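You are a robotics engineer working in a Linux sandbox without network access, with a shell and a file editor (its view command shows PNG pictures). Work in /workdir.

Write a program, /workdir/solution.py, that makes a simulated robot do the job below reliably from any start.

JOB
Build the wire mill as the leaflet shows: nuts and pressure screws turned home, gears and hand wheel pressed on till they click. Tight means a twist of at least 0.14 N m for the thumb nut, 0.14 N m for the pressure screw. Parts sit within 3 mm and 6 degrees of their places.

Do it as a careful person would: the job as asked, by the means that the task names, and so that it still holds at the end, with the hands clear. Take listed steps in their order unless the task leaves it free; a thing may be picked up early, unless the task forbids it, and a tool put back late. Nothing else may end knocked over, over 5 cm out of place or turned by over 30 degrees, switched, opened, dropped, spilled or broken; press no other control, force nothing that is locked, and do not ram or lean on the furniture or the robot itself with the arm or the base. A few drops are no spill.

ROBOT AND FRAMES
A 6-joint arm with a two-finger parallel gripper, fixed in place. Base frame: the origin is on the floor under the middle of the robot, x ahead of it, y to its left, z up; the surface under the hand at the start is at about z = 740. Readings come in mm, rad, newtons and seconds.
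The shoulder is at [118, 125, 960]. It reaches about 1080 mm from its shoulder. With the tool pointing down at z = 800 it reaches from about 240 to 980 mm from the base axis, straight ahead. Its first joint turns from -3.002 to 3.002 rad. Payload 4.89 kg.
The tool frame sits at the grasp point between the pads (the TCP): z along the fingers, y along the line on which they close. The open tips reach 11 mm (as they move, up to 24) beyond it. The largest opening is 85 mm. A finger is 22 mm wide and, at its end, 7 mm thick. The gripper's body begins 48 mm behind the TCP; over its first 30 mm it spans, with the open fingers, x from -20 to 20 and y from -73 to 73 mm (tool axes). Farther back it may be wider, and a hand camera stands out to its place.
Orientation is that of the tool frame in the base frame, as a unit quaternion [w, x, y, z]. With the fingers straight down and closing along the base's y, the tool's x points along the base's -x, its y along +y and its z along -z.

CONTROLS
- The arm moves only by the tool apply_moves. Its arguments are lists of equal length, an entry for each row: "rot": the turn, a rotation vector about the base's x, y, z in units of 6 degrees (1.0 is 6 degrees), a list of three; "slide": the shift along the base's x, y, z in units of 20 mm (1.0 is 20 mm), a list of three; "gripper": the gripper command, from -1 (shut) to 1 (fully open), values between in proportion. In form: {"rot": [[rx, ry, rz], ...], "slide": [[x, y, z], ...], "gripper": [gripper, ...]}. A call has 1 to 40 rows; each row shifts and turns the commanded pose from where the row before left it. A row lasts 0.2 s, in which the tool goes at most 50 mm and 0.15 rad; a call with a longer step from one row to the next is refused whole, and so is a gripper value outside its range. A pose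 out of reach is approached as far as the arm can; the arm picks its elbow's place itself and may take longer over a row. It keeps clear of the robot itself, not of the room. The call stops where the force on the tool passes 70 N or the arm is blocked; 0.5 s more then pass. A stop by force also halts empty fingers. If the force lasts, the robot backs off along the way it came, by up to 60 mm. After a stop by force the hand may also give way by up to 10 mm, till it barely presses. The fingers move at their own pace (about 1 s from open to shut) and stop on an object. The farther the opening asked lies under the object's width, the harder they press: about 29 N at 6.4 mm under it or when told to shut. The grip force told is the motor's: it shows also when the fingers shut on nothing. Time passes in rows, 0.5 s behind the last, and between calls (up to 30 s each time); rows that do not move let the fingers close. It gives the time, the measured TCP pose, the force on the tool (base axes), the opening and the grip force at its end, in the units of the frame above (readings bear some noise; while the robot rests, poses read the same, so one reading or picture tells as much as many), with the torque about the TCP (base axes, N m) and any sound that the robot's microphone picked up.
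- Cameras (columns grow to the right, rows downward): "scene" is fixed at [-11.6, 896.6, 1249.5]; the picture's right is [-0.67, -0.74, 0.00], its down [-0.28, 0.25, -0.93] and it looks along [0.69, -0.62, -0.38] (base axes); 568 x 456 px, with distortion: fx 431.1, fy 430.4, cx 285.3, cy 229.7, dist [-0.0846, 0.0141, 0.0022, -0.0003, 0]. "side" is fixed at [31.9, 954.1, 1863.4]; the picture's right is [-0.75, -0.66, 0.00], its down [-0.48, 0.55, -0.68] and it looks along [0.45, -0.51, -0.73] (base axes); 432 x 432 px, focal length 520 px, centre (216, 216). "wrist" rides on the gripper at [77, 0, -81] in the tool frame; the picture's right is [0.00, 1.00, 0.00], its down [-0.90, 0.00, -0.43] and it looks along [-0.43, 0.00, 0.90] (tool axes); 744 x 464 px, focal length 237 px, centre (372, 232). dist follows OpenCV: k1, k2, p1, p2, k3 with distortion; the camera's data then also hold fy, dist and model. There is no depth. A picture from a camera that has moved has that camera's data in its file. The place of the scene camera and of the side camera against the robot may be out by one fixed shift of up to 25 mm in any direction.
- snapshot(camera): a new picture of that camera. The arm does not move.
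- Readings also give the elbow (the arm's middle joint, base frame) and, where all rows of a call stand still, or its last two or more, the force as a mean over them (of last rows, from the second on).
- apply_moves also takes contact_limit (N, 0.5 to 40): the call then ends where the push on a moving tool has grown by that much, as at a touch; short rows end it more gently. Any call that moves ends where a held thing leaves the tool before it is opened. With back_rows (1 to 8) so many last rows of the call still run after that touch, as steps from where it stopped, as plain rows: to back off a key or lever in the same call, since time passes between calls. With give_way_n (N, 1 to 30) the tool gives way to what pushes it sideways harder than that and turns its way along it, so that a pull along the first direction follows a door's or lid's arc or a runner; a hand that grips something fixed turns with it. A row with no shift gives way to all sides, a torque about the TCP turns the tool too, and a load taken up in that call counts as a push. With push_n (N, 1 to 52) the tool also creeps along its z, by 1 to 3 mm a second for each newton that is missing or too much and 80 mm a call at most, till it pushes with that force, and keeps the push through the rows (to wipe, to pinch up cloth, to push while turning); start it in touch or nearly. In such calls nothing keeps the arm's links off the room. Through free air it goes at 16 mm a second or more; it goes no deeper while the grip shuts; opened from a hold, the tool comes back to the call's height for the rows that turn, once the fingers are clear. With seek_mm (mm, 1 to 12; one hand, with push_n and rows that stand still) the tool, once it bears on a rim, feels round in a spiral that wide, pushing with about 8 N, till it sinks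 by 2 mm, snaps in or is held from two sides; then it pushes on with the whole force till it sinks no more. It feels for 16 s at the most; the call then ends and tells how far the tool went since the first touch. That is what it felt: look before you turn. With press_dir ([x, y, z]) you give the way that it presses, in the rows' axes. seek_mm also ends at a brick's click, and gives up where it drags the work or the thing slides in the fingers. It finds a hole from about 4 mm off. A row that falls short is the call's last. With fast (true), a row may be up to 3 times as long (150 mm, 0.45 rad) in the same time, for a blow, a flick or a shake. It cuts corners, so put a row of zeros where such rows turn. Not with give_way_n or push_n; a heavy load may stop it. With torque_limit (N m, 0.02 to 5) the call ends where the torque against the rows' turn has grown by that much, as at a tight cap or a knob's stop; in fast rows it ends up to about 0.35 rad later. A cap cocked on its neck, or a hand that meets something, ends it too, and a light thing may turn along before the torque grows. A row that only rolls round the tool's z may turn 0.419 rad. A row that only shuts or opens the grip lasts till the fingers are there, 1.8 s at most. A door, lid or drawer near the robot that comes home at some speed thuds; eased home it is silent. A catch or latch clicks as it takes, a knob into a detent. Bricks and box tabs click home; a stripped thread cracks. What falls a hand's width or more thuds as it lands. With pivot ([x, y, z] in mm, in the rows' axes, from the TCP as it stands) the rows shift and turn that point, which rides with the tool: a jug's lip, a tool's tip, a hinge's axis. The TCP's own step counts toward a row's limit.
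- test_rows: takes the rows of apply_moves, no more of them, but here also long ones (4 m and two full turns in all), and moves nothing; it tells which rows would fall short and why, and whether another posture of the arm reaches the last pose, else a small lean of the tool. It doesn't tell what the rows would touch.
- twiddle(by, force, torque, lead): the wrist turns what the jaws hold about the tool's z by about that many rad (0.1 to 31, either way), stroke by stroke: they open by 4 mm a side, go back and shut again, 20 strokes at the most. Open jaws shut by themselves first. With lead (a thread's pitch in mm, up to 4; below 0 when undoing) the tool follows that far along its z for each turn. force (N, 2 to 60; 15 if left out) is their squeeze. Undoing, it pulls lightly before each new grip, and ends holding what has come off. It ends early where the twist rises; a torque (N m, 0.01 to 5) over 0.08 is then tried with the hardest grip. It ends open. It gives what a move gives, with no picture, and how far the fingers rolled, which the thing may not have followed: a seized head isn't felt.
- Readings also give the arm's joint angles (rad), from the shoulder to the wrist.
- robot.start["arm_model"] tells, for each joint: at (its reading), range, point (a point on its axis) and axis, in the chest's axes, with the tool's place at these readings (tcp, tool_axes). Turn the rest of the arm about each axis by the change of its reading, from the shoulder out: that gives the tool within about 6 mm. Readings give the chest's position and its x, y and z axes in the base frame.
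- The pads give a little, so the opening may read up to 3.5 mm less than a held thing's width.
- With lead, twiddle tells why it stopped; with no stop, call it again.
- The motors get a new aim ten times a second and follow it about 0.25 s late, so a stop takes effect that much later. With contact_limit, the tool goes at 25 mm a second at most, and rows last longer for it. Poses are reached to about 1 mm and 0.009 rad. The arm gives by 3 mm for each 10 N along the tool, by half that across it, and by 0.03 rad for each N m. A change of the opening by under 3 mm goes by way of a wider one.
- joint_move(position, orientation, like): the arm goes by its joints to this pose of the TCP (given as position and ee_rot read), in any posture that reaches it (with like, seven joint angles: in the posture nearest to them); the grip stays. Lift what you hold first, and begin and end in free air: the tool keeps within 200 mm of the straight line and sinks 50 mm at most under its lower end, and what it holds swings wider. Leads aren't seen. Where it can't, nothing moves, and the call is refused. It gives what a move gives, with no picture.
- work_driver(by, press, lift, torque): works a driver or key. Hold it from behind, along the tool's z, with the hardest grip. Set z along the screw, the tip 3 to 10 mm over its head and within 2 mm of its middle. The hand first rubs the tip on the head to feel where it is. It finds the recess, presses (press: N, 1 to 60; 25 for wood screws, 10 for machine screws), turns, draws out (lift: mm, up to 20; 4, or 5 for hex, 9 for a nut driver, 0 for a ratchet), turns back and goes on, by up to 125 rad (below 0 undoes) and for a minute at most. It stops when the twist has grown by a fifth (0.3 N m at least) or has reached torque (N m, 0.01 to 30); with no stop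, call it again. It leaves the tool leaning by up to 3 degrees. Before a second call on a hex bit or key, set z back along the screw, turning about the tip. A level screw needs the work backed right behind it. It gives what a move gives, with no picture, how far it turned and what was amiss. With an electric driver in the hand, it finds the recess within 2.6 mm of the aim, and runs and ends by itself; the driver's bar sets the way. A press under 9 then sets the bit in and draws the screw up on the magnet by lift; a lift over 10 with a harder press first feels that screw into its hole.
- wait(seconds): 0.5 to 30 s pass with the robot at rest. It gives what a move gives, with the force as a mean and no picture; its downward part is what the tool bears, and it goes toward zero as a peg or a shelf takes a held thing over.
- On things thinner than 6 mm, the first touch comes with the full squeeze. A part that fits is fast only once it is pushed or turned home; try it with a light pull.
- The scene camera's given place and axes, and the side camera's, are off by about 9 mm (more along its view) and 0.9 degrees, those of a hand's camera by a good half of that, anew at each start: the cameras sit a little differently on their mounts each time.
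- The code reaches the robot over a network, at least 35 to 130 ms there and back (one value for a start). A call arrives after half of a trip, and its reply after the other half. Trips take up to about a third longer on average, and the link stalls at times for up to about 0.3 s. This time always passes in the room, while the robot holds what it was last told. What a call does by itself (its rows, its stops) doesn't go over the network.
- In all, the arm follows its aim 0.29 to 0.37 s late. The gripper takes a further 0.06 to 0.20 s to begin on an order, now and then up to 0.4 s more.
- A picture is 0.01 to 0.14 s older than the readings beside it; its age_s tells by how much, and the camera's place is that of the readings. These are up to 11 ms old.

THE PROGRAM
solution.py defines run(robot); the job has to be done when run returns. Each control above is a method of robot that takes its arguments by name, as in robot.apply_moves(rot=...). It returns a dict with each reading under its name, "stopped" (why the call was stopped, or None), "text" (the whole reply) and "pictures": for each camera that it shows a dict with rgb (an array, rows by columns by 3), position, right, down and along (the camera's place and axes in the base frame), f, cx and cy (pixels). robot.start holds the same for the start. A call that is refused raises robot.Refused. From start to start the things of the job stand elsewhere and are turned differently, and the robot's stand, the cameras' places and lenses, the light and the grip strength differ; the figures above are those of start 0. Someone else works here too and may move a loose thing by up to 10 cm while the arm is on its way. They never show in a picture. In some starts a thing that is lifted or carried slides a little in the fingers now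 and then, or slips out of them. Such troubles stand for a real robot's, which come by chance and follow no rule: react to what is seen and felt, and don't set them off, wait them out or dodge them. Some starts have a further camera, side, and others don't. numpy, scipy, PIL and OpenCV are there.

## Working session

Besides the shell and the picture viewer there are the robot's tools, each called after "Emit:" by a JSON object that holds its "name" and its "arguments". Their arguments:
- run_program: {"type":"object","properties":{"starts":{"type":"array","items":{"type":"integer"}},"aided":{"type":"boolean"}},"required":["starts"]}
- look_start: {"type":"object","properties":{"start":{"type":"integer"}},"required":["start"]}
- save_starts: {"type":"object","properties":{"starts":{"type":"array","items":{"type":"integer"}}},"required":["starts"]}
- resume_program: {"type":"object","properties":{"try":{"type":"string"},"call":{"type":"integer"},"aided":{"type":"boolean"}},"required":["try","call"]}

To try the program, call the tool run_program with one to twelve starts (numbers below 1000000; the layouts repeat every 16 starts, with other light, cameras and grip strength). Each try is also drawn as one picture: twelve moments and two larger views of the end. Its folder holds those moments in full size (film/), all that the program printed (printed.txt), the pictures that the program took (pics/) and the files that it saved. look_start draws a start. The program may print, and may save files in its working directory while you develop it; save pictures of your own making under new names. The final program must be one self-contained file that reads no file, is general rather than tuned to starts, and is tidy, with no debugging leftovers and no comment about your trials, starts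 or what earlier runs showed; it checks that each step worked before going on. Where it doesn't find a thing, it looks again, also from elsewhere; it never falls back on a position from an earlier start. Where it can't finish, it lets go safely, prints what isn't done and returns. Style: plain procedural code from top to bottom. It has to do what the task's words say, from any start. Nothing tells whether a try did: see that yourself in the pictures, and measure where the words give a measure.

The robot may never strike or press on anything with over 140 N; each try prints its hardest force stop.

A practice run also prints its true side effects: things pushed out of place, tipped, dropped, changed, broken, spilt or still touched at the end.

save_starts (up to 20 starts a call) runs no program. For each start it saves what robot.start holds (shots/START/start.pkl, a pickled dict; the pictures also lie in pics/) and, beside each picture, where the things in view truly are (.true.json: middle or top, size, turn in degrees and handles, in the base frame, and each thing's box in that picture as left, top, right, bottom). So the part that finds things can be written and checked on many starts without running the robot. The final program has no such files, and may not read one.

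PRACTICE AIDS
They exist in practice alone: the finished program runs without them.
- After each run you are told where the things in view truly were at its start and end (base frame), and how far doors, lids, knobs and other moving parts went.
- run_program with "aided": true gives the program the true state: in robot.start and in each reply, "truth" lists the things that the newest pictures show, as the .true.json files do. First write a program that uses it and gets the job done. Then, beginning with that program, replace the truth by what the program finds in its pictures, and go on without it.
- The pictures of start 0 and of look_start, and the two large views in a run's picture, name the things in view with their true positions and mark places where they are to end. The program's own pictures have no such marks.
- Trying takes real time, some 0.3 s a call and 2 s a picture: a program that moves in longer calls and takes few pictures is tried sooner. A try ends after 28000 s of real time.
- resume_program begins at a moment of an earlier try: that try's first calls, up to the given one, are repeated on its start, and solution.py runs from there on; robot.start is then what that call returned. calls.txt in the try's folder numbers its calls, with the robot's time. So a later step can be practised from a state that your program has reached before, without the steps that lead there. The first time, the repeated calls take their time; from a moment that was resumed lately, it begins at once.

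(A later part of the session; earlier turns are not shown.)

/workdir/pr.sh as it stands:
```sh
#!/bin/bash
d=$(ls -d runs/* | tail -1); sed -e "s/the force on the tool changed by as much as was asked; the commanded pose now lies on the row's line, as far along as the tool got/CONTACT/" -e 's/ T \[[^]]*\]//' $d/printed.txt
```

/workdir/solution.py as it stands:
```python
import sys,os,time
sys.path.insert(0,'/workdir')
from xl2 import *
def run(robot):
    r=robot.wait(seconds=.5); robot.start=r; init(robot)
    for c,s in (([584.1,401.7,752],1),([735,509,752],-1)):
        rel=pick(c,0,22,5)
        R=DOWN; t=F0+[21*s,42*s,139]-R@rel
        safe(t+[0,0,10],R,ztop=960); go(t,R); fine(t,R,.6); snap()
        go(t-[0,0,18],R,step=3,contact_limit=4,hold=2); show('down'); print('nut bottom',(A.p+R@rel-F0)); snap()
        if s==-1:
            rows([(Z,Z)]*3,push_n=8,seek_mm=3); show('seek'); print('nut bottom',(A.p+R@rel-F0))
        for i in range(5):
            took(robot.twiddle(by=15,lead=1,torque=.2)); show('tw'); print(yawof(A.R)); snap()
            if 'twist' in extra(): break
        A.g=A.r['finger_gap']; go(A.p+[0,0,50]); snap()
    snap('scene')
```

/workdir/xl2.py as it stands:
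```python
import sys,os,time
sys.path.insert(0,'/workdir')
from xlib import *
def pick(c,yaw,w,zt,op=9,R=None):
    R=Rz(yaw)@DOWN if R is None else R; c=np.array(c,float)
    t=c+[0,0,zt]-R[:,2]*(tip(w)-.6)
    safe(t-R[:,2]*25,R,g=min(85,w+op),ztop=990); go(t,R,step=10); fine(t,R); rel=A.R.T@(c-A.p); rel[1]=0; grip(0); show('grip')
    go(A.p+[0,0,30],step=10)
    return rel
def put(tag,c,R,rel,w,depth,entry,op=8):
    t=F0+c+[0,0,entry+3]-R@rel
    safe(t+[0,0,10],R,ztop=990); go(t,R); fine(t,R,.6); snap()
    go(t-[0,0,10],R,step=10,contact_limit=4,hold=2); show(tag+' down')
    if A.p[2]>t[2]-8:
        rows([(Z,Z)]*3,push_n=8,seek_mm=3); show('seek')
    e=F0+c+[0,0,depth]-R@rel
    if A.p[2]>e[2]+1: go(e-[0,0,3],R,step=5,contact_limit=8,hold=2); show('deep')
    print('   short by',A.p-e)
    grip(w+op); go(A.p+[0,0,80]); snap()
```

Emit:
{"name": "resume_program", "arguments": {"try": "008_start2", "call": 211, "aided": true}}

```text
start 2: the program ran to its end; ended at 516 s after 63 calls; force stops 2, the hardest at 74 N; side effects: none; picture: runs/009_start2/film.png
truly, at the start (base frame, mm): bronze bearing middle [451.0, 511.0, 748.0], turned -162.0 degrees; bronze bearing middle [735.0, 176.0, 760.0], turned -74.0 degrees; red spring block middle [598.0, 199.0, 768.0], turned -125.0 degrees; red spring block middle [686.0, -72.0, 756.0], turned 177.0 degrees; black pressure block middle [455.0, 79.0, 751.0], turned -36.0 degrees; black pressure block middle [657.0, 246.0, 763.0], turned -56.0 degrees; grooved roll middle [526.0, 607.0, 772.0], turned 0.0 degrees; plain roll middle [596.0, 617.0, 772.0], turned 0.0 degrees; top plate middle [733.0, 615.0, 777.0], turned -131.0 degrees; brass pinion middle [493.0, 201.0, 771.0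], turned 169.0 degrees; black steel gear middle [521.0, 65.0, 767.0], turned 0.0 degrees; white nylon gear middle [521.0, 5.0, 767.0], turned 0.0 degrees; hand wheel middle [608.0, 113.0, 788.0], turned 180.0 degrees; thumb nut middle [584.0, 402.0, 759.0], turned -115.0 degrees; pressure screw middle [763.0, 4.0, 775.0], turned -53.0 degrees; thumb nut middle [735.0, 509.0, 759.0], turned 71.0 degrees
truly, at the end (base frame, mm): bronze bearing middle [672.0, 393.0, 794.0], turned -90.0 degrees; bronze bearing middle [671.0, 309.0, 794.0], turned -90.0 degrees; red spring block middle [671.0, 393.0, 819.0], turned -88.0 degrees; red spring block middle [673.0, 219.0, 763.0], turned -179.0 degrees; black pressure block middle [453.0, 80.0, 751.0], turned -33.0 degrees; black pressure block middle [657.0, 248.0, 763.0], turned -52.0 degrees; grooved roll middle [671.0, 333.0, 803.0], turned 0.0 degrees; plain roll middle [675.0, 340.0, 835.0], turned 60.0 degrees; top plate middle [735.0, 615.0, 777.0], turned -128.0 degrees; brass pinion middle [493.0, 201.0, 771.0], turned 169.0 degrees; black steel gear middle [521.0, 65.0, 768.0], turned 0.0 degrees; white nylon gear middle [521.0, 5.0, 768.0], turned 0.0 degrees; hand wheel middle [608.0, 114.0, 788.0], turned 180.0 degrees; thumb nut middle [583.0, 400.0, 759.0], turned -106.0 degrees; pressure screw middle [763.0, 4.0, 775.0], turned -53.0 degrees; thumb nut middle [651.0, 309.0, 880.0], turned 72.0 degrees
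4 mean force: [-0.04, 0.29, 0.32] | stops so far: 2, the hardest at 74 N | fingers rolled: 0.0 | strokes: 0 | stopped: the jaws are shut, and hold nothing
-0.34332044160734543
tw t 310.4 p [ 22.2  42.1 159.9] F [0.8, -0.1, -0.4] T [0.0, 0.01, 0.0] gap 0.0 28.4 mean force: [0.1, -0.01, 0.08] | stops so far: 2, the hardest at 74 N | fingers rolled: 0.0 | strokes: 0 | stopped: the jaws are shut, and hold nothing
-0.34332044160734543
tw t 312.7 p [ 22.2  42.1 159.9] F [-0.3, 0.9, -0.3] T [0.0, 0.0, 0.02] gap 0.0 28.3 mean force: [0.0, 0.0, 0.05] | stops so far: 2, the hardest at 74 N | fingers rolled: 0.0 | strokes: 0 | stopped: the jaws are shut, and hold nothing
-0.34332044160734543
tw t 315.0 p [ 22.2  42.1 159.9] F [0.1, -0.4, 0.4] T [0.01, 0.0, 0.02] gap 0.0 28.5 mean force: [0.11, -0.08, 0.27] | stops so far: 2, the hardest at 74 N | fingers rolled: 0.0 | strokes: 0 | stopped: the jaws are shut, and hold nothing
-0.34332044160734543
grip t 327.6 p [ 64.4 159.4  29.4] F [-0.4, 0.0, -0.1] T [0.02, -0.02, 0.0] gap 21.0 36.9 mean force: [-0.09, 0.11, 0.27] | stops so far: 2, the hardest at 74 N
down t 337.3 p [-20.  -41.2 156.4] F [-1.9, 2.3, 0.1] T [-0.12, -0.03, -0.02] gap 21.0 37.1 stops so far: 2, the hardest at 74 N | stopped in row 6: the force on the tool changed by as much as was asked; the commanded pose now lies on the row's line, as far along as the tool got
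nut bottom [-20.37 -41.2  127.1 ]
seek t 342.9 p [-20.3 -41.2 156.2] F [1.6, 1.3, 0.5] T [-0.02, -0.05, -0.01] gap 21.0 37.3 mean force: [-2.23, 0.49, 7.39] | the tool went since the first touch: [-0.3, 0.0, -0.2] | stops so far: 2, the hardest at 74 N | stopped in row 3: it sank and bears again, or is held from two sides; the commanded pose is now the measured one
nut bottom [-20.67 -41.2  126.9 ]
tw t 405.2 p [-20.5 -41.1 153.8] F [-0.1, 0.8, -0.1] T [0.04, -0.03, 0.01] gap 31.9 0.1 mean force: [0.14, -0.15, -0.05] | stops so far: 2, the hardest at 74 N | fingers rolled: 14.992 | strokes: 7
40.85676092773186
tw t 460.0 p [-20.6 -41.5 152. ] F [0.0, 0.7, 0.5] T [-0.02, -0.04, -0.02] gap 31.9 0.1 mean force: [0.08, -0.21, -0.05] | stops so far: 2, the hardest at 74 N | fingers rolled: 14.992 | strokes: 6
-98.11631431807427
tw t 514.4 p [-20.1 -41.3 151.4] F [-0.1, 0.0, -0.4] T [0.02, -0.01, 0.02] gap 32.5 0.0 mean force: [0.0, -0.16, 0.0] | stops so far: 2, the hardest at 74 N | fingers rolled: 7.784 | strokes: 6 | stopped: the twist at the wrist rose to the torque asked for
48.05650676037901
```

```bash
cd /workdir; ./pr.sh | cut -c1-330
```

```text
SHORT stops so far: 2, the hardest at 74 N
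grip t 293.4 p [-86.6  51.2  29.5] F [-0.5, 0.9, 0.0] gap 21.4 36.6 mean force: [0.04, 0.27, 0.21] | stops so far: 2, the hardest at 74 N
down t 303.6 p [ 22.3  42.1 159.8] F [0.2, 0.1, 0.6] gap 0.0 28.1 stops so far: 2, the hardest at 74 N | stopped in row 5: CONTACT
nut bottom [ 21.86  42.1  130.5 ]
tw t 305.9 p [ 22.2  42.1 159.9] F [-0.6, -1.0, 0.6] gap 0.0 28.2 mean force: [0.17, -0.03, 0.15] | stops so far: 2, the hardest at 74 N | fingers rolled: 0.0 | strokes: 0 | stopped: the jaws are shut, and hold nothing
-0.34332044160734543
tw t 308.2 p [ 22.2  42.1 159.9] F [0.2, 0.1, 0.0] gap 0.0 28.4 mean force: [-0.04, 0.29, 0.32] | stops so far: 2, the hardest at 74 N | fingers rolled: 0.0 | strokes: 0 | stopped: the jaws are shut, and hold nothing
-0.34332044160734543
tw t 310.4 p [ 22.2  42.1 159.9] F [0.8, -0.1, -0.4] gap 0.0 28.4 mean force: [0.1, -0.01, 0.08] | stops so far: 2, the hardest at 74 N | fingers rolled: 0.0 | strokes: 0 | stopped: the jaws are shut, and hold nothing
-0.34332044160734543
tw t 312.7 p [ 22.2  42.1 159.9] F [-0.3, 0.9, -0.3] gap 0.0 28.3 mean force: [0.0, 0.0, 0.05] | stops so far: 2, the hardest at 74 N | fingers rolled: 0.0 | strokes: 0 | stopped: the jaws are shut, and hold nothing
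-0.34332044160734543
tw t 315.0 p [ 22.2  42.1 159.9] F [0.1, -0.4, 0.4] gap 0.0 28.5 mean force: [0.11, -0.08, 0.27] | stops so far: 2, the hardest at 74 N | fingers rolled: 0.0 | strokes: 0 | stopped: the jaws are shut, and hold nothing
-0.34332044160734543
grip t 327.6 p [ 64.4 159.4  29.4] F [-0.4, 0.0, -0.1] gap 21.0 36.9 mean force: [-0.09, 0.11, 0.27] | stops so far: 2, the hardest at 74 N
down t 337.3 p [-20.  -41.2 156.4] F [-1.9, 2.3, 0.1] gap 21.0 37.1 stops so far: 2, the hardest at 74 N | stopped in row 6: CONTACT
nut bottom [-20.37 -41.2  127.1 ]
seek t 342.9 p [-20.3 -41.2 156.2] F [1.6, 1.3, 0.5] gap 21.0 37.3 mean force: [-2.23, 0.49, 7.39] | the tool went since the first touch: [-0.3, 0.0, -0.2] | stops so far: 2, the hardest at 74 N | stopped in row 3: it sank and bears again, or is held from two sides; the commanded pose is now the measured one
nut bottom [-20.67 -41.2  126.9 ]
tw t 405.2 p [-20.5 -41.1 153.8] F [-0.1, 0.8, -0.1] gap 31.9 0.1 mean force: [0.14, -0.15, -0.05] | stops so far: 2, the hardest at 74 N | fingers rolled: 14.992 | strokes: 7
40.85676092773186
tw t 460.0 p [-20.6 -41.5 152. ] F [0.0, 0.7, 0.5] gap 31.9 0.1 mean force: [0.08, -0.21, -0.05] | stops so far: 2, the hardest at 74 N | fingers rolled: 14.992 | strokes: 6
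-98.11631431807427
tw t 514.4 p [-20.1 -41.3 151.4] F [-0.1, 0.0, -0.4] gap 32.5 0.0 mean force: [0.0, -0.16, 0.0] | stops so far: 2, the hardest at 74 N | fingers rolled: 7.784 | strokes: 6 | stopped: the twist at the wrist rose to the torque asked for
48.05650676037901
```

```bash
cd /workdir
ls -la --time-style=full-iso runs/008_start2 runs/009_start2 | cut -c30-; ls -la --time-style=full-iso runs/009_start2/pics | grep wrist.png | cut -c38-; head -3 runs/009_start2/calls.txt; sed -n 209,226p runs/009_start2/calls.txt
```

```text
4096 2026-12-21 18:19:31.212494432 +0000 .
4096 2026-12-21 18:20:38.600496755 +0000 ..
4820 1970-01-01 00:00:00.000000000 +0000 calls.txt
4096 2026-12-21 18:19:31.000494425 +0000 film
1300 1970-01-01 00:00:00.000000000 +0000 film.png
4096 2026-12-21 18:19:11.640815620 +0000 pics
5123 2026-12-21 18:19:01.252493400 +0000 printed.txt
1750 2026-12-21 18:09:48.684895202 +0000 solution.py



4096 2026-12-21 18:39:38.680536047 +0000 .
4096 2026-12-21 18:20:38.600496755 +0000 ..
6248 1970-01-01 00:00:00.000000000 +0000 calls.txt
4096 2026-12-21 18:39:38.664536046 +0000 film
5060 1970-01-01 00:00:00.000000000 +0000 film.png
4096 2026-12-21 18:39:09.783259070 +0000 pics
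3361 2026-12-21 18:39:04.258986538 +0000 printed.txt
 801 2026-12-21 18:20:38.620989311 +0000 solution.py
01-01 00:00:00.000000000 +0000 267_wrist.png
01-01 00:00:00.000000000 +0000 269_wrist.png
01-01 00:00:00.000000000 +0000 271_wrist.png
01-01 00:00:00.000000000 +0000 273_wrist.png
01-01 00:00:00.000000000 +0000 276_wrist.png
01-01 00:00:00.000000000 +0000 278_wrist.png
01-01 00:00:00.000000000 +0000 280_wrist.png
01-01 00:00:00.000000000 +0000 282_wrist.png
01-01 00:00:00.000000000 +0000 300_wrist.png
01-01 00:00:00.000000000 +0000 302_wrist.png
01-01 00:00:00.000000000 +0000 306_wrist.png
01-01 00:00:00.000000000 +0000 309_wrist.png
01-01 00:00:00.000000000 +0000 312_wrist.png
01-01 00:00:00.000000000 +0000 314_wrist.png
1 2.7 s apply_moves
2 4.7 s apply_moves
3 6.0 s apply_moves
209 279.0 s apply_moves
210 279.0 s snapshot
211 279.1 s snapshot
212 280.1 s wait
213 281.1 s apply_moves
214 283.5 s apply_moves
215 285.4 s apply_moves
216 286.5 s apply_moves
217 287.4 s apply_moves
218 288.3 s apply_moves
219 289.2 s apply_moves
220 290.1 s apply_moves
221 291.0 s apply_moves
222 291.9 s apply_moves
223 293.4 s apply_moves
224 294.7 s apply_moves
225 296.9 s apply_moves
226 298.4 s apply_moves
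```

```bash
cd /workdir; mkdir -p src; cat > src/a_arm.py <<'EOF'
import numpy as np
import cv2
from types import SimpleNamespace as Bag
from scipy.spatial import ConvexHull
from scipy.spatial.transform import Rotation

# ---------------------------------------------------------------- poses
# Poses are 4x4 matrices in mm. Once the mill is found, all of them are in the mill's frame: the origin is
# under the middle of the mill on the mat, x points away from the robot and y runs along the rolls.

X, Y, Z = np.eye(3)
DOWN = np.diag([-1.0, 1.0, -1.0])
S = Bag()  # the robot's state and what is known about the bench


class Trouble(Exception):
    """A step did not work out; the message says why."""


def turn(axis, degrees):
    return Rotation.from_rotvec(np.asarray(axis, float) * np.radians(degrees)).as_matrix()


def rotvec(R):
    return Rotation.from_matrix(R).as_rotvec()


def pose(p=(0, 0, 0), R=np.eye(3)):
    T = np.eye(4)
    T[:3, :3], T[:3, 3] = R, p
    return T


def inv(T):
    return pose(-T[:3, :3].T @ T[:3, 3], T[:3, :3].T)


def apply(T, points):
    return np.asarray(points, float) @ T[:3, :3].T + T[:3, 3]


def shifted(T, by):
    return pose(T[:3, 3] + by, T[:3, :3])


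def unit(v):
    return v / (np.linalg.norm(v, axis=-1, keepdims=True) + 1e-12)


def angle(a, b):
    return np.degrees(np.arccos(np.clip(unit(a) @ unit(b), -1, 1)))


def apart(A, B):
    """Distance in mm and angle in degrees between two poses."""
    return np.linalg.norm(A[:3, 3] - B[:3, 3]), np.degrees(np.linalg.norm(rotvec(A[:3, :3] @ B[:3, :3].T)))


def swing(a, b):
    """The shortest rotation that takes direction a to direction b."""
    axis = np.cross(a, b)
    if np.linalg.norm(axis) < 1e-9:
        axis = np.cross(a, [0.6, 0.48, 0.64])
    return turn(unit(axis), angle(a, b))


def hand(yaw, lean=0.0):
    """Tool axes pointing down, leaning away from the camera's side by lean and turned by yaw."""
    return turn(Z, yaw) @ turn(Y, -lean) @ DOWN


# ---------------------------------------------------------------- the arm

def measure_arm(start):
    model = start["arm_model"]
    point, axis = np.array(model["point"]), np.array(model["axis"])

    def link(i, j):
        return np.linalg.norm(np.cross(point[j] - point[i], axis[1]))

    S.arm = Bag(base=point[0] + start["chest position"], side=(point[6] - point[0]) @ axis[1],
                stretch=link(1, 3) + link(3, 4), wrist=(point[6] - point[5]) @ -axis[5],
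                tool=np.linalg.norm(point[6] - model["tcp"]) + (point[6] - point[5]) @ axis[6],
                roll=model["range"][6][1])


def joints(T):
    """Spare reach in mm, base angle, wrist bend and wrist roll in rad that a tool pose takes."""
    T = S.mill @ T
    z = T[:3, 2]
    c = T[:3, 3] - S.arm.tool * z - S.arm.base
    base = np.arctan2(c[1], c[0]) - np.arcsin(min(1, S.arm.side / np.hypot(c[0], c[1])))
    n = np.array([-np.sin(base), np.cos(base), 0])
    e = unit(np.cross(z, n))
    spare = S.arm.stretch - np.linalg.norm(c - S.arm.side * n - S.arm.wrist * e)
    return spare, base, np.arccos(np.clip(z @ n, -1, 1)), np.arctan2(np.cross(-e, T[:3, 0]) @ z, -e @ T[:3, 0])


def reachable(T, spare=12.0):
    left, _, bend, roll = joints(T)
    return spare < left < 520 and 0.4 < bend < np.pi - 0.4 and abs(roll) < S.arm.roll - 0.15


def unwound_yaw(T):
    """The tool's yaw in degrees, counted on as the wrist is wound."""
    _, base, _, roll = joints(T)
    R = swing(T[:3, 2], -Z) @ T[:3, :3]
    near = np.degrees(base - roll - np.arctan2(S.mill[1, 0], S.mill[0, 0]))
    return near + (np.degrees(np.arctan2(-R[0, 1], R[1, 1])) - near + 180) % 360 - 180


def between(A, B, step, degrees):
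    """Poses from A on to B: a straight line, with the wrist turning the way that its range allows."""
    a, b = unwound_yaw(A), unwound_yaw(B)
    la, lb = rotvec(swing(-Z, A[:3, 2])), rotvec(swing(-Z, B[:3, 2]))
    spin = np.hypot(b - a, np.degrees(np.linalg.norm(lb - la)))
    n = int(max(1, np.ceil(apart(A, B)[0] / step), np.ceil(spin / degrees)))
    return [pose(A[:3, 3] + u * (B[:3, 3] - A[:3, 3]),
                 Rotation.from_rotvec(la + u * (lb - la)).as_matrix() @ hand(a + u * (b - a)))
            for u in np.arange(1, n + 1) / n]


def take(reply):
    """Keep the readings of a reply."""
    w, x, y, z = reply["ee_rot"]
    S.reply, S.gap = reply, reply["finger_gap"]
    S.tool = inv(S.mill) @ pose(reply["position"], Rotation.from_quat([x, y, z, w]).as_matrix())
    S.force = S.mill[:3, :3].T @ (reply.get("mean force") or reply["contact_force"])
    return reply["stopped"]


def follow(poses, gaps=None, **options):
    """Run one row for each pose, starting from the measured one. Returns why it stopped early, or None."""
    gaps = [S.asked] * len(poses) if gaps is None else gaps
    R, chain = S.mill[:3, :3], [S.tool] + list(poses)
    slide = [(R @ (B[:3, 3] - A[:3, 3]) / 20).round(6).tolist() for A, B in zip(chain, poses)]
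    rot = [(R @ rotvec(B[:3, :3] @ A[:3, :3].T) / np.radians(6)).round(6).tolist() for A, B in zip(chain, poses)]
    gripper = [float(np.clip(gap / 42.5 - 1, -1, 1)) for gap in gaps]
    S.asked = gaps[-1]
    for i in range(0, len(poses), 40):
        rows = slice(i, i + 40)
        stopped = take(S.robot.apply_moves(slide=slide[rows], rot=rot[rows], gripper=gripper[rows], **options))
        if stopped:
            return stopped
    return None


def move(*goals, step=42.0, degrees=7.5, **options):
    """Go through the given poses in straight lines."""
    poses = []
    for A, B in zip([S.tool] + list(goals), goals):
        poses += between(A, B, step, degrees)
    return follow(poses, **options)


def grip(gap):
    follow([S.tool], [gap])
EOF
cat > collect.py <<'EOF'
import sys,time,json
exec(open('/workdir/src/a_arm.py').read())
CAM=np.array([77,0,-81.])
def view(target,dist,yaw,lean,off):
    R=hand(yaw,lean); d=R@np.array([-np.sin(np.radians(off)),0,np.cos(np.radians(off))])
    return pose(np.array(target)-d*dist-R@CAM,R)
def snap(tag,c='wrist'):
    t=time.time(); S.robot.snapshot(camera=c); print('PIC',tag,c,S.reply['time_s'],round(time.time()-t,1),round(time.time()-S.t0),S.gap)
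def hop(T,z):
    g=[]
    if S.tool[2,3]<z-3: g.append(shifted(S.tool,[0,0,z-S.tool[2,3]]))
    if T[2,3]<z-3: g.append(shifted(T,[0,0,z-T[2,3]]))
    st=move(*g,T)
    if st or apart(S.tool,T)[0]>6: print('SHORT',st,apart(S.tool,T),joints(T))
def run(robot):
    S.robot=robot; S.mill=np.eye(4); measure_arm(robot.start); S.t0=time.time(); S.asked=85
    th=robot.start['truth']; th=th['things'] if isinstance(th,dict) else th
    g=[t for t in th if t['name']=='black steel gear'][0]
    R=turn(Z,g['yaw']); S.mill=pose(np.array(g['centre'])-R@[-150,-285,15],R); take(robot.start)
    print('MILL',S.mill[:3,3],g['yaw'],S.arm,joints(S.tool),robot.start['joint angles'])
    F=[0,0,70]
    for i,(yaw,lean,dist,off) in enumerate([(0,10,260,5),(0,40,200,0),(-80,30,200,3),(80,30,200,3),(150,0,230,15)]):
        T=view(F,dist,yaw,lean,off); T[2,3]=max(T[2,3],160)
        hop(T,160); snap('cal')
    for x,ys in ((-130,(-380,-190,0,190,380)),(40,(380,190,0,-190,-380))):
        for y in ys:
            for lean in range(0,45,5):
                T=pose([x-3*lean,y,195],hand(0,lean))
                if reachable(T): break
            hop(T,160); snap('over')
    L=[(t['name'],apply(inv(S.mill),t['centre'])) for t in th if t['name'] not in('grooved roll','plain roll','white nylon gear')]
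    L.sort(key=lambda a:a[1][1])
    for n,c in L:
        for yaw,lean in ((-35,15),(35,15)):
            for k in range(0,40,5):
                T=view(c,155,yaw*(1-k/80),lean+k,0)
                T[2,3]=max(T[2,3],85 if n!='hand wheel' else 100)
                if abs(T[0,3])<120 and abs(T[1,3])<150: T[2,3]=160
                if reachable(T): break
            near=min(abs(S.tool[1,3]),abs(T[1,3]))<150 or S.tool[1,3]*T[1,3]<0
            hop(T,160 if near else 95); snap(n.replace(' ','_')+' '+json.dumps(c.round(1).tolist()).replace(' ',''))
    hop(shifted(S.tool,[0,0,100]),160)
EOF
cp collect.py solution.py
```

```text
(no output)
```

Emit:
{"name": "run_program", "arguments": {"starts": [4,9,0,7], "aided": true}}

```text
start 4: the program ran to its end; ended at 124 s after 83 calls; force stops 0; side effects: none; picture: runs/010_start4/film.png
truly, at the start (base frame, mm): bronze bearing middle [562.0, 632.0, 756.0], turned 117.0 degrees; bronze bearing middle [566.0, 296.0, 756.0], turned 98.0 degrees; red spring block middle [556.0, 336.0, 762.0], turned -90.0 degrees; red spring block middle [542.0, 377.0, 751.0], turned -166.0 degrees; black pressure block middle [633.0, 413.0, 763.0], turned 100.0 degrees; black pressure block middle [621.0, -54.0, 751.0], turned -47.0 degrees; grooved roll middle [626.0, 607.0, 772.0], turned 0.0 degrees; plain roll middle [696.0, 618.0, 772.0], turned 0.0 degrees; top plate middle [785.0, 602.0, 777.0], turned -64.0 degrees; brass pinion middle [706.0, -82.0, 753.0], turned -45.0 degrees; black steel gear middle [621.0, 65.0, 767.0], turned 0.0 degrees; white nylon gear middle [621.0, 5.0, 767.0], turned 0.0 degrees; hand wheel middle [708.0, 114.0, 788.0], turned 180.0 degrees; thumb nut middle [710.0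, 486.0, 759.0], turned -37.0 degrees; pressure screw middle [851.0, 88.0, 775.0], turned -108.0 degrees; thumb nut middle [682.0, 346.0, 759.0], turned -14.0 degrees
truly, at the end (base frame, mm): bronze bearing middle [562.0, 632.0, 756.0], turned 117.0 degrees; bronze bearing middle [566.0, 296.0, 756.0], turned 98.0 degrees; red spring block middle [556.0, 336.0, 762.0], turned -90.0 degrees; red spring block middle [542.0, 377.0, 751.0], turned -166.0 degrees; black pressure block middle [633.0, 413.0, 763.0], turned 100.0 degrees; black pressure block middle [621.0, -54.0, 751.0], turned -47.0 degrees; grooved roll middle [626.0, 607.0, 772.0], turned 0.0 degrees; plain roll middle [696.0, 618.0, 772.0], turned 0.0 degrees; top plate middle [785.0, 602.0, 777.0], turned -64.0 degrees; brass pinion middle [706.0, -82.0, 753.0], turned -45.0 degrees; black steel gear middle [621.0, 65.0, 767.0], turned 0.0 degrees; white nylon gear middle [621.0, 5.0, 767.0], turned 0.0 degrees; hand wheel middle [708.0, 114.0, 788.0], turned 180.0 degrees; thumb nut middle [710.0, 486.0, 759.0], turned -37.0 degrees; pressure screw middle [851.0, 88.0, 775.0], turned -108.0 degrees; thumb nut middle [682.0, 346.0, 759.0], turned -14.0 degrees
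MILL [771. 350. 752.] 0.0 namespace(base=array([5.980e+01, 1.000e-01, 9.603e+02]), side=np.float64(133.94934), stretch=np.float64(816.9003284413254), wrist=np.float64(100.00344999999993), tool=np.float64(242.02407518648403), roll=3.05433) (np.float64(321.1790260339067), np.float64(-0.08203498602845702), np.float64(1.5707963267948966), np.float64(-0.08403498536179076)) [-0.082, 0.016, 0.0, 1.84, 1.855, 1.571, -0.082]
PIC cal wrist 2.6 1.9 4 85.4
PIC cal wrist 4.5 1.5 7 85.4
PIC cal wrist 8.1 1.8 11 85.4
PIC cal wrist 13.6 2.7 17 85.4
PIC cal wrist 16.7 1.6 20 85.4
PIC over wrist 21.6 1.6 24 85.4
PIC over wrist 23.5 1.3 27 85.4
PIC over wrist 25.6 1.3 29 85.4
PIC over wrist 27.7 1.6 32 85.4
PIC over wrist 29.6 1.5 35 85.4
PIC over wrist 31.2 1.5 38 85.4
PIC over wrist 33.3 1.7 41 85.4
PIC over wrist 36.1 1.3 43 85.4
PIC over wrist 38.0 1.3 46 85.4
PIC over wrist 39.9 1.5 49 85.4
PIC brass_pinion [-65.0,-432.0,1.0] wrist 42.9 1.4 52 85.4
PIC brass_pinion [-65.0,-432.0,1.0] wrist 45.9 1.8 56 85.4
PIC black_pressure_block [-150.0,-404.0,-1.0] wrist 49.0 1.5 59 85.4
PIC black_pressure_block [-150.0,-404.0,-1.0] wrist 52.3 2.2 64 85.4
PIC black_steel_gear [-150.0,-285.0,15.0] wrist 55.4 1.3 67 85.4
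PIC black_steel_gear [-150.0,-285.0,15.0] wrist 58.4 1.6 70 85.4
PIC pressure_screw [80.0,-262.0,23.0] wrist 61.3 1.4 74 85.4
PIC pressure_screw [80.0,-262.0,23.0] wrist 64.2 1.7 77 85.4
PIC hand_wheel [-63.0,-236.0,36.0] wrist 67.2 1.4 80 85.4
PIC hand_wheel [-63.0,-236.0,36.0] wrist 70.2 1.7 84 85.4
PIC bronze_bearing [-205.0,-54.0,4.0] wrist 73.8 1.4 87 85.4
PIC bronze_bearing [-205.0,-54.0,4.0] wrist 77.5 1.9 92 85.4
PIC red_spring_block [-215.0,-14.0,10.0] wrist 81.4 1.5 96 85.4
PIC red_spring_block [-215.0,-14.0,10.0] wrist 85.1 1.9 100 85.4
PIC thumb_nut [-89.0,-4.0,7.0] wrist 88.5 1.4 103 85.4
PIC thumb_nut [-89.0,-4.0,7.0] wrist 91.4 1.8 107 85.4
PIC red_spring_block [-229.0,27.0,-1.0] wrist 94.7 1.4 111 85.4
PIC red_spring_block [-229.0,27.0,-1.0] wrist 98.4 2.0 115 85.4
PIC black_pressure_block [-138.0,63.0,11.0] wrist 101.8 1.9 119 85.4
PIC black_pressure_block [-138.0,63.0,11.0] wrist 104.7 2.7 124 85.4
PIC thumb_nut [-61.0,136.0,7.0] wrist 107.7 1.8 129 85.4
PIC thumb_nut [-61.0,136.0,7.0] wrist 111.1 2.5 134 85.4
PIC top_plate [14.0,252.0,25.0] wrist 114.0 1.8 139 85.4
PIC top_plate [14.0,252.0,25.0] wrist 116.7 2.0 143 85.4
PIC bronze_bearing [-209.0,282.0,4.0] wrist 119.8 3.2 149 85.4
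PIC bronze_bearing [-209.0,282.0,4.0] wrist 122.7 2.1 154 85.4

start 9: the program ran to its end; ended at 121 s after 83 calls; force stops 0; side effects: none; picture: runs/010_start9/film.png
truly, at the start (base frame, mm): bronze bearing middle [532.0, 737.0, 748.0], turned -39.0 degrees; bronze bearing middle [762.0, 454.0, 760.0], turned -56.0 degrees; red spring block middle [698.0, 180.0, 768.0], turned 8.0 degrees; red spring block middle [406.0, 368.0, 757.0], turned 97.0 degrees; black pressure block middle [515.0, 467.0, 763.0], turned -133.0 degrees; black pressure block middle [748.0, 281.0, 763.0], turned 158.0 degrees; grooved roll middle [367.0, 518.0, 772.0], turned 45.0 degrees; plain roll middle [409.0, 575.0, 772.0], turned 45.0 degrees; top plate middle [499.0, 648.0, 777.0], turned -45.0 degrees; brass pinion middle [919.0, 98.0, 753.0], turned -94.0 degrees; black steel gear middle [747.0, 132.0, 767.0], turned 45.0 degrees; white nylon gear middle [789.0, 89.0, 767.0], turned 45.0 degrees; hand wheel middle [774.0, 227.0, 788.0], turned -135.0 degrees; thumb nut middle [645.0, 618.0, 751.0], turned -28.0 degrees; pressure screw middle [833.0, 49.0, 763.0], turned -178.0 degrees; thumb nut middle [431.0, 704.0, 759.0], turned 124.0 degrees
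truly, at the end (base frame, mm): bronze bearing middle [532.0, 737.0, 748.0], turned -39.0 degrees; bronze bearing middle [762.0, 454.0, 760.0], turned -56.0 degrees; red spring block middle [698.0, 180.0, 768.0], turned 8.0 degrees; red spring block middle [406.0, 368.0, 757.0], turned 97.0 degrees; black pressure block middle [515.0, 467.0, 763.0], turned -133.0 degrees; black pressure block middle [748.0, 281.0, 763.0], turned 158.0 degrees; grooved roll middle [367.0, 518.0, 772.0], turned 45.0 degrees; plain roll middle [409.0, 575.0, 772.0], turned 45.0 degrees; top plate middle [499.0, 648.0, 777.0], turned -45.0 degrees; brass pinion middle [919.0, 98.0, 753.0], turned -94.0 degrees; black steel gear middle [747.0, 132.0, 767.0], turned 45.0 degrees; white nylon gear middle [789.0, 89.0, 767.0], turned 45.0 degrees; hand wheel middle [774.0, 227.0, 788.0], turned -135.0 degrees; thumb nut middle [645.0, 618.0, 751.0], turned -28.0 degrees; pressure screw middle [833.0, 49.0, 763.0], turned -178.0 degrees; thumb nut middle [431.0, 704.0, 759.0], turned 124.0 degrees
), tool=np.float64(242.1), roll=3.05433) (np.float64(318.97780334382537), np.float64(-0.1879394626843607), np.float64(1.5707963267948966), np.float64(-0.1879394626843607)) [-0.188, 0.012, 0.0, 1.833, 1.845, 1.571, -0.188]
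PIC cal wrist 3.1 1.7 4 85.4
PIC cal wrist 4.8 1.6 7 85.4
PIC cal wrist 8.4 1.8 11 85.4
PIC cal wrist 13.9 3.0 17 85.4
PIC cal wrist 17.0 1.5 20 85.4
PIC over wrist 21.9 1.5 25 85.4
PIC over wrist 23.8 1.4 27 85.4
PIC over wrist 25.6 1.4 30 85.4
PIC over wrist 27.5 1.5 32 85.4
PIC over wrist 29.4 1.3 35 85.4
PIC over wrist 31.3 1.3 37 85.4
PIC over wrist 33.2 1.5 40 85.4
PIC over wrist 35.0 1.3 43 85.4
PIC over wrist 36.9 1.3 45 85.4
PIC over wrist 39.0 1.6 48 85.4
PIC brass_pinion [-52.4,-430.7,1.0] wrist 40.9 1.4 51 85.4
PIC brass_pinion [-52.4,-430.7,1.0] wrist 43.8 1.3 54 85.4
PIC pressure_screw [-147.9,-404.5,11.0] wrist 46.8 1.5 58 85.4
PIC pressure_screw [-147.9,-404.5,11.0] wrist 49.7 1.4 61 85.4
PIC black_steel_gear [-150.0,-285.0,15.0] wrist 52.6 1.8 65 85.4
PIC black_steel_gear [-150.0,-285.0,15.0] wrist 55.5 1.4 68 85.4
PIC hand_wheel [-63.7,-236.9,36.0] wrist 58.4 1.6 71 85.4
PIC hand_wheel [-63.7,-236.9,36.0] wrist 61.2 1.4 74 85.4
PIC red_spring_block [-150.7,-216.4,16.0] wrist 64.1 1.6 78 85.4
PIC red_spring_block [-150.7,-216.4,16.0] wrist 67.0 1.4 81 85.4
PIC black_pressure_block [-43.9,-180.3,11.0] wrist 69.9 1.7 85 85.4
PIC black_pressure_block [-43.9,-180.3,11.0] wrist 73.2 1.4 88 85.4
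PIC bronze_bearing [88.3,-67.9,8.0] wrist 76.5 1.8 92 85.4
PIC bronze_bearing [88.3,-67.9,8.0] wrist 80.2 1.4 96 85.4
PIC black_pressure_block [-77.2,115.9,11.0] wrist 83.5 1.7 100 85.4
PIC black_pressure_block [-77.2,115.9,11.0] wrist 86.5 1.4 103 85.4
PIC red_spring_block [-224.2,123.0,5.0] wrist 89.8 1.7 107 85.4
PIC red_spring_block [-224.2,123.0,5.0] wrist 93.8 1.5 111 85.4
SHORT None (np.float64(7.02145344895148), np.float64(0.29029212072424726)) (np.float64(74.31560711656596), np.float64(0.6588901864611659), np.float64(1.6916063934989956), np.float64(0.4702124387328382))
PIC thumb_nut [121.5,130.8,-1.0] wrist 97.5 2.3 116 85.6
PIC thumb_nut [121.5,130.8,-1.0] wrist 101.2 1.8 121 85.6
PIC top_plate [39.5,255.2,25.0] wrist 104.3 2.7 127 85.4
PIC top_plate [39.5,255.2,25.0] wrist 107.2 2.1 131 85.4
PIC bronze_bearing [125.8,294.8,-4.0] wrist 110.3 2.6 136 85.4
PIC bronze_bearing [125.8,294.8,-4.0] wrist 113.6 1.7 141 85.4
PIC thumb_nut [31.0,342.9,7.0] wrist 116.7 2.4 147 85.4
PIC thumb_nut [31.0,342.9,7.0] wrist 119.6 1.6 151 85.4

start 0: the program ran to its end; ended at 118 s after 83 calls; force stops 0; side effects: none; picture: runs/010_start0/film.png
truly, at the start (base frame, mm): bronze bearing middle [564.0, 223.0, 756.0], turned 124.0 degrees; bronze bearing middle [883.0, 219.0, 757.0], turned -81.0 degrees; red spring block middle [688.0, 196.0, 768.0], turned -138.0 degrees; red spring block middle [784.0, -50.0, 756.0], turned -91.0 degrees; black pressure block middle [745.0, 216.0, 763.0], turned -60.0 degrees; black pressure block middle [890.0, 94.0, 758.0], turned 96.0 degrees; grooved roll middle [626.0, 607.0, 772.0], turned 0.0 degrees; plain roll middle [696.0, 618.0, 772.0], turned 0.0 degrees; top plate middle [833.0, 680.0,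 777.0], turned 131.0 degrees; brass pinion middle [599.0, -51.0, 759.0], turned -136.0 degrees; black steel gear middle [621.0, 65.0, 767.0], turned 0.0 degrees; white nylon gear middle [621.0, 5.0, 767.0], turned 0.0 degrees; hand wheel middle [708.0, 114.0, 788.0], turned 180.0 degrees; thumb nut middle [677.0, 423.0, 759.0], turned 120.0 degrees; pressure screw middle [854.0, 153.0, 775.0], turned 122.0 degrees; thumb nut middle [563.0, 359.0, 751.0], turned -90.0 degrees
truly, at the end (base frame, mm): bronze bearing middle [564.0, 223.0, 756.0], turned 124.0 degrees; bronze bearing middle [883.0, 219.0, 757.0], turned -81.0 degrees; red spring block middle [688.0, 196.0, 768.0], turned -138.0 degrees; red spring block middle [784.0, -50.0, 756.0], turned -91.0 degrees; black pressure block middle [745.0, 216.0, 763.0], turned -60.0 degrees; black pressure block middle [890.0, 94.0, 758.0], turned 96.0 degrees; grooved roll middle [626.0, 607.0, 772.0], turned 0.0 degrees; plain roll middle [696.0, 618.0, 772.0], turned 0.0 degrees; top plate middle [833.0, 680.0, 777.0], turned 131.0 degrees; brass pinion middle [599.0, -51.0, 759.0], turned -136.0 degrees; black steel gear middle [621.0, 65.0, 767.0], turned 0.0 degrees; white nylon gear middle [621.0, 5.0, 767.0], turned 0.0 degrees; hand wheel middle [708.0, 114.0, 788.0], turned 180.0 degrees; thumb nut middle [677.0, 423.0, 759.0], turned 120.0 degrees; pressure screw middle [854.0, 153.0, 775.0], turned 122.0 degrees; thumb nut middle [563.0, 359.0, 751.0], turned -90.0 degrees
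p.float64(242.01333042251775), roll=3.05433) (np.float64(288.3690193526261), np.float64(-0.43102513905985584), np.float64(1.5707963267948966), np.float64(-0.43102513905985584)) [-0.431, -0.01, 0.0, 1.737, 1.728, 1.571, -0.433]
PIC cal wrist 3.4 1.6 4 85.0
PIC cal wrist 5.2 1.8 7 85.0
PIC cal wrist 8.6 1.5 11 85.0
PIC cal wrist 14.0 2.6 17 85.0
PIC cal wrist 17.1 1.6 20 85.0
PIC over wrist 22.1 1.6 24 85.0
PIC over wrist 23.9 1.3 27 85.0
PIC over wrist 25.8 1.3 29 85.0
PIC over wrist 27.6 1.6 32 85.0
PIC over wrist 29.6 1.4 35 85.0
PIC over wrist 31.1 1.5 37 85.0
PIC over wrist 33.1 1.7 40 85.0
PIC over wrist 34.9 1.4 43 85.0
PIC over wrist 36.7 1.3 45 85.0
PIC over wrist 38.5 1.6 48 85.0
PIC brass_pinion [-172.0,-401.0,7.0] wrist 40.5 1.5 51 85.0
PIC brass_pinion [-172.0,-401.0,7.0] wrist 43.4 1.4 55 85.0
PIC red_spring_block [13.0,-400.0,4.0] wrist 46.2 1.5 58 85.0
PIC red_spring_block [13.0,-400.0,4.0] wrist 49.0 1.4 61 85.0
PIC black_steel_gear [-150.0,-285.0,15.0] wrist 51.8 1.8 65 85.0
PIC black_steel_gear [-150.0,-285.0,15.0] wrist 54.6 1.3 68 85.0
PIC black_pressure_block [119.0,-256.0,6.0] wrist 57.4 1.5 71 85.0
PIC black_pressure_block [119.0,-256.0,6.0] wrist 60.2 1.3 74 85.0
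PIC hand_wheel [-63.0,-236.0,36.0] wrist 63.2 1.6 78 85.0
PIC hand_wheel [-63.0,-236.0,36.0] wrist 66.0 1.4 81 85.0
PIC pressure_screw [83.0,-197.0,23.0] wrist 68.8 1.6 85 85.0
PIC pressure_screw [83.0,-197.0,23.0] wrist 71.6 1.4 88 85.0
PIC red_spring_block [-83.0,-154.0,16.0] wrist 74.5 1.9 92 85.0
PIC red_spring_block [-83.0,-154.0,16.0] wrist 77.7 1.5 96 85.0
PIC black_pressure_block [-26.0,-134.0,11.0] wrist 80.9 1.7 99 85.0
PIC black_pressure_block [-26.0,-134.0,11.0] wrist 84.2 1.4 103 85.0
PIC bronze_bearing [112.0,-131.0,5.0] wrist 87.4 1.8 107 85.0
PIC bronze_bearing [112.0,-131.0,5.0] wrist 91.0 1.4 111 85.0
PIC bronze_bearing [-207.0,-127.0,4.0] wrist 94.6 2.3 115 85.0
PIC bronze_bearing [-207.0,-127.0,4.0] wrist 98.3 1.7 120 85.0
PIC thumb_nut [-208.0,9.0,-1.0] wrist 101.9 2.8 126 85.0
PIC thumb_nut [-208.0,9.0,-1.0] wrist 105.5 2.0 130 85.0
PIC thumb_nut [-94.0,73.0,7.0] wrist 108.8 2.6 136 85.0
PIC thumb_nut [-94.0,73.0,7.0] wrist 111.6 1.8 141 85.0
SHORT None (np.float64(49.18299570858907), np.float64(10.290282258526677)) (np.float64(-37.380782341060694), np.float64(0.7581991760007), np.float64(2.3231137468953014), np.float64(0.9032488256528998))
PIC top_plate [62.0,330.0,25.0] wrist 114.2 1.9 145 85.0
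PIC top_plate [62.0,330.0,25.0] wrist 116.2 3.0 150 85.0

start 7: the program ran to its end; ended at 123 s after 83 calls; force stops 0; side effects: none; picture: runs/010_start7/film.png
truly, at the start (base frame, mm): bronze bearing middle [1071.0, 93.0, 756.0], turned 120.0 degrees; bronze bearing middle [655.0, -386.0, 760.0], turned 135.0 degrees; red spring block middle [936.0, -153.0, 768.0], turned 106.0 degrees; red spring block middle [746.0, -142.0, 768.0], turned 40.0 degrees; black pressure block middle [706.0, -62.0, 763.0], turned -157.0 degrees; black pressure block middle [424.0, -290.0, 751.0], turned 131.0 degrees; grooved roll middle [907.0, 92.0, 772.0], turned -45.0 degrees; plain roll middle [964.0, 50.0, 772.0], turned -45.0 degrees; top plate middle [1023.0, -15.0, 777.0], turned 66.0 degrees; brass pinion middle [650.0, -103.0, 771.0], turned -107.0 degrees; black steel gear middle [520.0, -287.0, 767.0], turned -45.0 degrees; white nylon gear middle [478.0, -330.0, 767.0], turned -45.0 degrees; hand wheel middle [616.0, -314.0, 788.0], turned 135.0 degrees; thumb nut middle [782.0, -349.0, 759.0], turned -42.0 degrees; pressure screw middle [698.0, -448.0, 775.0], turned 55.0 degrees; thumb nut middle [748.0, 30.0, 751.0], turned 68.0 degrees
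truly, at the end (base frame, mm): bronze bearing middle [1071.0, 93.0, 756.0], turned 120.0 degrees; bronze bearing middle [655.0, -386.0, 760.0], turned 135.0 degrees; red spring block middle [936.0, -153.0, 768.0], turned 106.0 degrees; red spring block middle [746.0, -142.0, 768.0], turned 40.0 degrees; black pressure block middle [706.0, -62.0, 763.0], turned -157.0 degrees; black pressure block middle [424.0, -290.0, 751.0], turned 131.0 degrees; grooved roll middle [907.0, 92.0, 772.0], turned -45.0 degrees; plain roll middle [964.0, 50.0, 772.0], turned -45.0 degrees; top plate middle [1023.0, -15.0, 777.0], turned 66.0 degrees; brass pinion middle [650.0, -103.0, 771.0], turned -107.0 degrees; black steel gear middle [520.0, -287.0, 767.0], turned -45.0 degrees; white nylon gear middle [478.0, -330.0, 767.0], turned -45.0 degrees; hand wheel middle [616.0, -314.0, 788.0], turned 135.0 degrees; thumb nut middle [782.0, -349.0, 759.0], turned -42.0 degrees; pressure screw middle [698.0, -448.0, 775.0], turned 55.0 degrees; thumb nut middle [748.0, 30.0, 751.0], turned 68.0 degrees
np.float64(242.06765518648405), roll=3.05433) (np.float64(323.5165965591323), np.float64(0.0610471551458176), np.float64(1.5707963267948966), np.float64(0.06104715514581761)) [0.061, -0.026, 0.0, 1.847, 1.82, 1.571, 0.061]
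PIC cal wrist 3.2 1.6 4 85.2
PIC cal wrist 5.2 2.1 8 85.2
PIC cal wrist 8.8 1.6 11 85.2
PIC cal wrist 14.4 2.5 17 85.2
PIC cal wrist 17.5 1.5 21 85.2
PIC over wrist 22.7 1.6 25 85.2
PIC over wrist 24.6 1.4 28 85.2
PIC over wrist 26.6 1.4 31 85.2
PIC over wrist 28.5 1.7 34 85.2
PIC over wrist 30.8 1.5 37 85.2
PIC over wrist 32.4 1.5 39 85.2
PIC over wrist 34.5 1.7 42 85.2
PIC over wrist 36.5 1.4 45 85.2
PIC over wrist 38.5 1.4 47 85.2
PIC over wrist 40.4 1.6 50 85.2
PIC black_pressure_block [-215.8,-355.0,-1.0] wrist 42.8 1.5 53 85.2
PIC black_pressure_block [-215.8,-355.0,-1.0] wrist 46.1 1.9 57 85.2
PIC black_steel_gear [-150.0,-285.0,15.0] wrist 49.3 1.5 61 85.2
PIC black_steel_gear [-150.0,-285.0,15.0] wrist 52.2 2.2 65 85.2
PIC pressure_screw [89.7,-273.0,23.0] wrist 55.2 1.4 68 85.2
PIC pressure_screw [89.7,-273.0,23.0] wrist 58.1 1.7 72 85.2
PIC bronze_bearing [15.5,-259.5,8.0] wrist 61.1 1.4 75 85.2
PIC bronze_bearing [15.5,-259.5,8.0] wrist 64.0 1.6 78 85.2
PIC hand_wheel [-63.0,-236.2,36.0] wrist 67.0 1.4 81 85.2
PIC hand_wheel [-63.0,-236.2,36.0] wrist 69.9 1.8 85 85.2
PIC thumb_nut [79.1,-143.6,7.0] wrist 72.9 1.5 88 85.2
PIC thumb_nut [79.1,-143.6,7.0] wrist 76.8 1.8 93 85.2
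PIC brass_pinion [-188.2,-63.0,19.0] wrist 80.5 1.5 97 85.2
PIC brass_pinion [-188.2,-63.0,19.0] wrist 84.3 1.8 101 85.2
PIC red_spring_block [-92.7,-22.7,16.0] wrist 87.6 1.4 104 85.2
PIC red_spring_block [-92.7,-22.7,16.0] wrist 90.6 1.8 108 85.2
PIC black_pressure_block [-177.6,5.6,11.0] wrist 94.0 1.5 112 85.2
PIC black_pressure_block [-177.6,5.6,11.0] wrist 97.7 2.0 116 85.2
PIC thumb_nut [-212.9,100.4,-1.0] wrist 101.5 1.9 121 85.2
PIC thumb_nut [-212.9,100.4,-1.0] wrist 105.2 3.1 127 85.2
PIC red_spring_block [49.4,103.9,16.0] wrist 108.6 2.1 132 85.2
PIC red_spring_block [49.4,103.9,16.0] wrist 111.5 2.7 137 85.2
PIC top_plate [13.3,263.0,25.0] wrist 114.8 1.7 141 85.2
PIC top_plate [13.3,263.0,25.0] wrist 117.6 2.6 146 85.2
SHORT None (np.float64(56.15396803762214), np.float64(23.657315602500276)) (np.float64(-45.89771904449833), np.float64(0.14113174814628074), np.float64(2.391582335569979), np.float64(1.1213616435368678))
PIC bronze_bearing [-29.1,373.3,4.0] wrist 119.8 2.3 151 85.2
PIC bronze_bearing [-29.1,373.3,4.0] wrist 121.5 1.7 154 85.2
```

```bash
cd /workdir; for d in $(ls -d runs/* | tail -4); do ls -l --time-style=full-iso $d/solution.py $d/printed.txt | cut -c30-; grep -v PIC $d/printed.txt | cut -c1-400; grep PIC $d/printed.txt | sed -n '1p;15p;$p'; done
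```

```text
 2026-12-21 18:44:35.248546268 +0000 runs/010_start0/printed.txt
 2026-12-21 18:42:02.494364139 +0000 runs/010_start0/solution.py
MILL [771. 350. 752.] 0.0 namespace(base=array([ 60. ,   0. , 959.9]), side=np.float64(133.99652000000003), stretch=np.float64(817.0063483008396), wrist=np.float64(99.94858000000005), tool=np.float64(242.01333042251775), roll=3.05433) (np.float64(288.3690193526261), np.float64(-0.43102513905985584), np.float64(1.5707963267948966), np.float64(-0.43102513905985584)) [-0.431, -0.01, 0.0, 1.737, 1.728
SHORT None (np.float64(49.18299570858907), np.float64(10.290282258526677)) (np.float64(-37.380782341060694), np.float64(0.7581991760007), np.float64(2.3231137468953014), np.float64(0.9032488256528998))
PIC cal wrist 3.4 1.6 4 85.0
PIC over wrist 38.5 1.6 48 85.0
PIC top_plate [62.0,330.0,25.0] wrist 116.2 3.0 150 85.0
 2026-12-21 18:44:39.160546403 +0000 runs/010_start4/printed.txt
 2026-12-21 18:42:02.388589166 +0000 runs/010_start4/solution.py
MILL [771. 350. 752.] 0.0 namespace(base=array([5.980e+01, 1.000e-01, 9.603e+02]), side=np.float64(133.94934), stretch=np.float64(816.9003284413254), wrist=np.float64(100.00344999999993), tool=np.float64(242.02407518648403), roll=3.05433) (np.float64(321.1790260339067), np.float64(-0.08203498602845702), np.float64(1.5707963267948966), np.float64(-0.08403498536179076)) [-0.082, 0.016, 0.0, 1.84, 1.
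PIC cal wrist 2.6 1.9 4 85.4
PIC over wrist 39.9 1.5 49 85.4
PIC bronze_bearing [-209.0,282.0,4.0] wrist 122.7 2.1 154 85.4
 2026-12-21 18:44:37.564546348 +0000 runs/010_start7/printed.txt
 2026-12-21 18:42:00.207310816 +0000 runs/010_start7/solution.py
MILL [ 827.59144982 -191.54058454  752.        ] -45.0 namespace(base=array([ 6.010e+01, -1.000e-01,  9.599e+02]), side=np.float64(133.96392), stretch=np.float64(817.0503793612679), wrist=np.float64(100.0137), tool=np.float64(242.06765518648405), roll=3.05433) (np.float64(323.5165965591323), np.float64(0.0610471551458176), np.float64(1.5707963267948966), np.float64(0.06104715514581761)) [0.061, -0
SHORT None (np.float64(56.15396803762214), np.float64(23.657315602500276)) (np.float64(-45.89771904449833), np.float64(0.14113174814628074), np.float64(2.391582335569979), np.float64(1.1213616435368678))
PIC cal wrist 3.2 1.6 4 85.2
PIC over wrist 40.4 1.6 50 85.2
PIC bronze_bearing [-29.1,373.3,4.0] wrist 121.5 1.7 154 85.2
 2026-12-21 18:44:36.244546302 +0000 runs/010_start9/printed.txt
 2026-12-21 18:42:01.828492893 +0000 runs/010_start9/solution.py
MILL [651.54058454 439.59144982 752.        ] 45.0 namespace(base=array([6.02e+01, 1.00e-01, 9.60e+02]), side=np.float64(133.98124), stretch=np.float64(817.0287780165756), wrist=np.float64(99.96109999999999), tool=np.float64(242.1), roll=3.05433) (np.float64(318.97780334382537), np.float64(-0.1879394626843607), np.float64(1.5707963267948966), np.float64(-0.1879394626843607)) [-0.188, 0.012, 0.0, 1
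SHORT None (np.float64(7.02145344895148), np.float64(0.29029212072424726)) (np.float64(74.31560711656596), np.float64(0.6588901864611659), np.float64(1.6916063934989956), np.float64(0.4702124387328382))
PIC cal wrist 3.1 1.7 4 85.4
PIC over wrist 39.0 1.6 48 85.4
PIC thumb_nut [31.0,342.9,7.0] wrist 119.6 1.6 151 85.4
```

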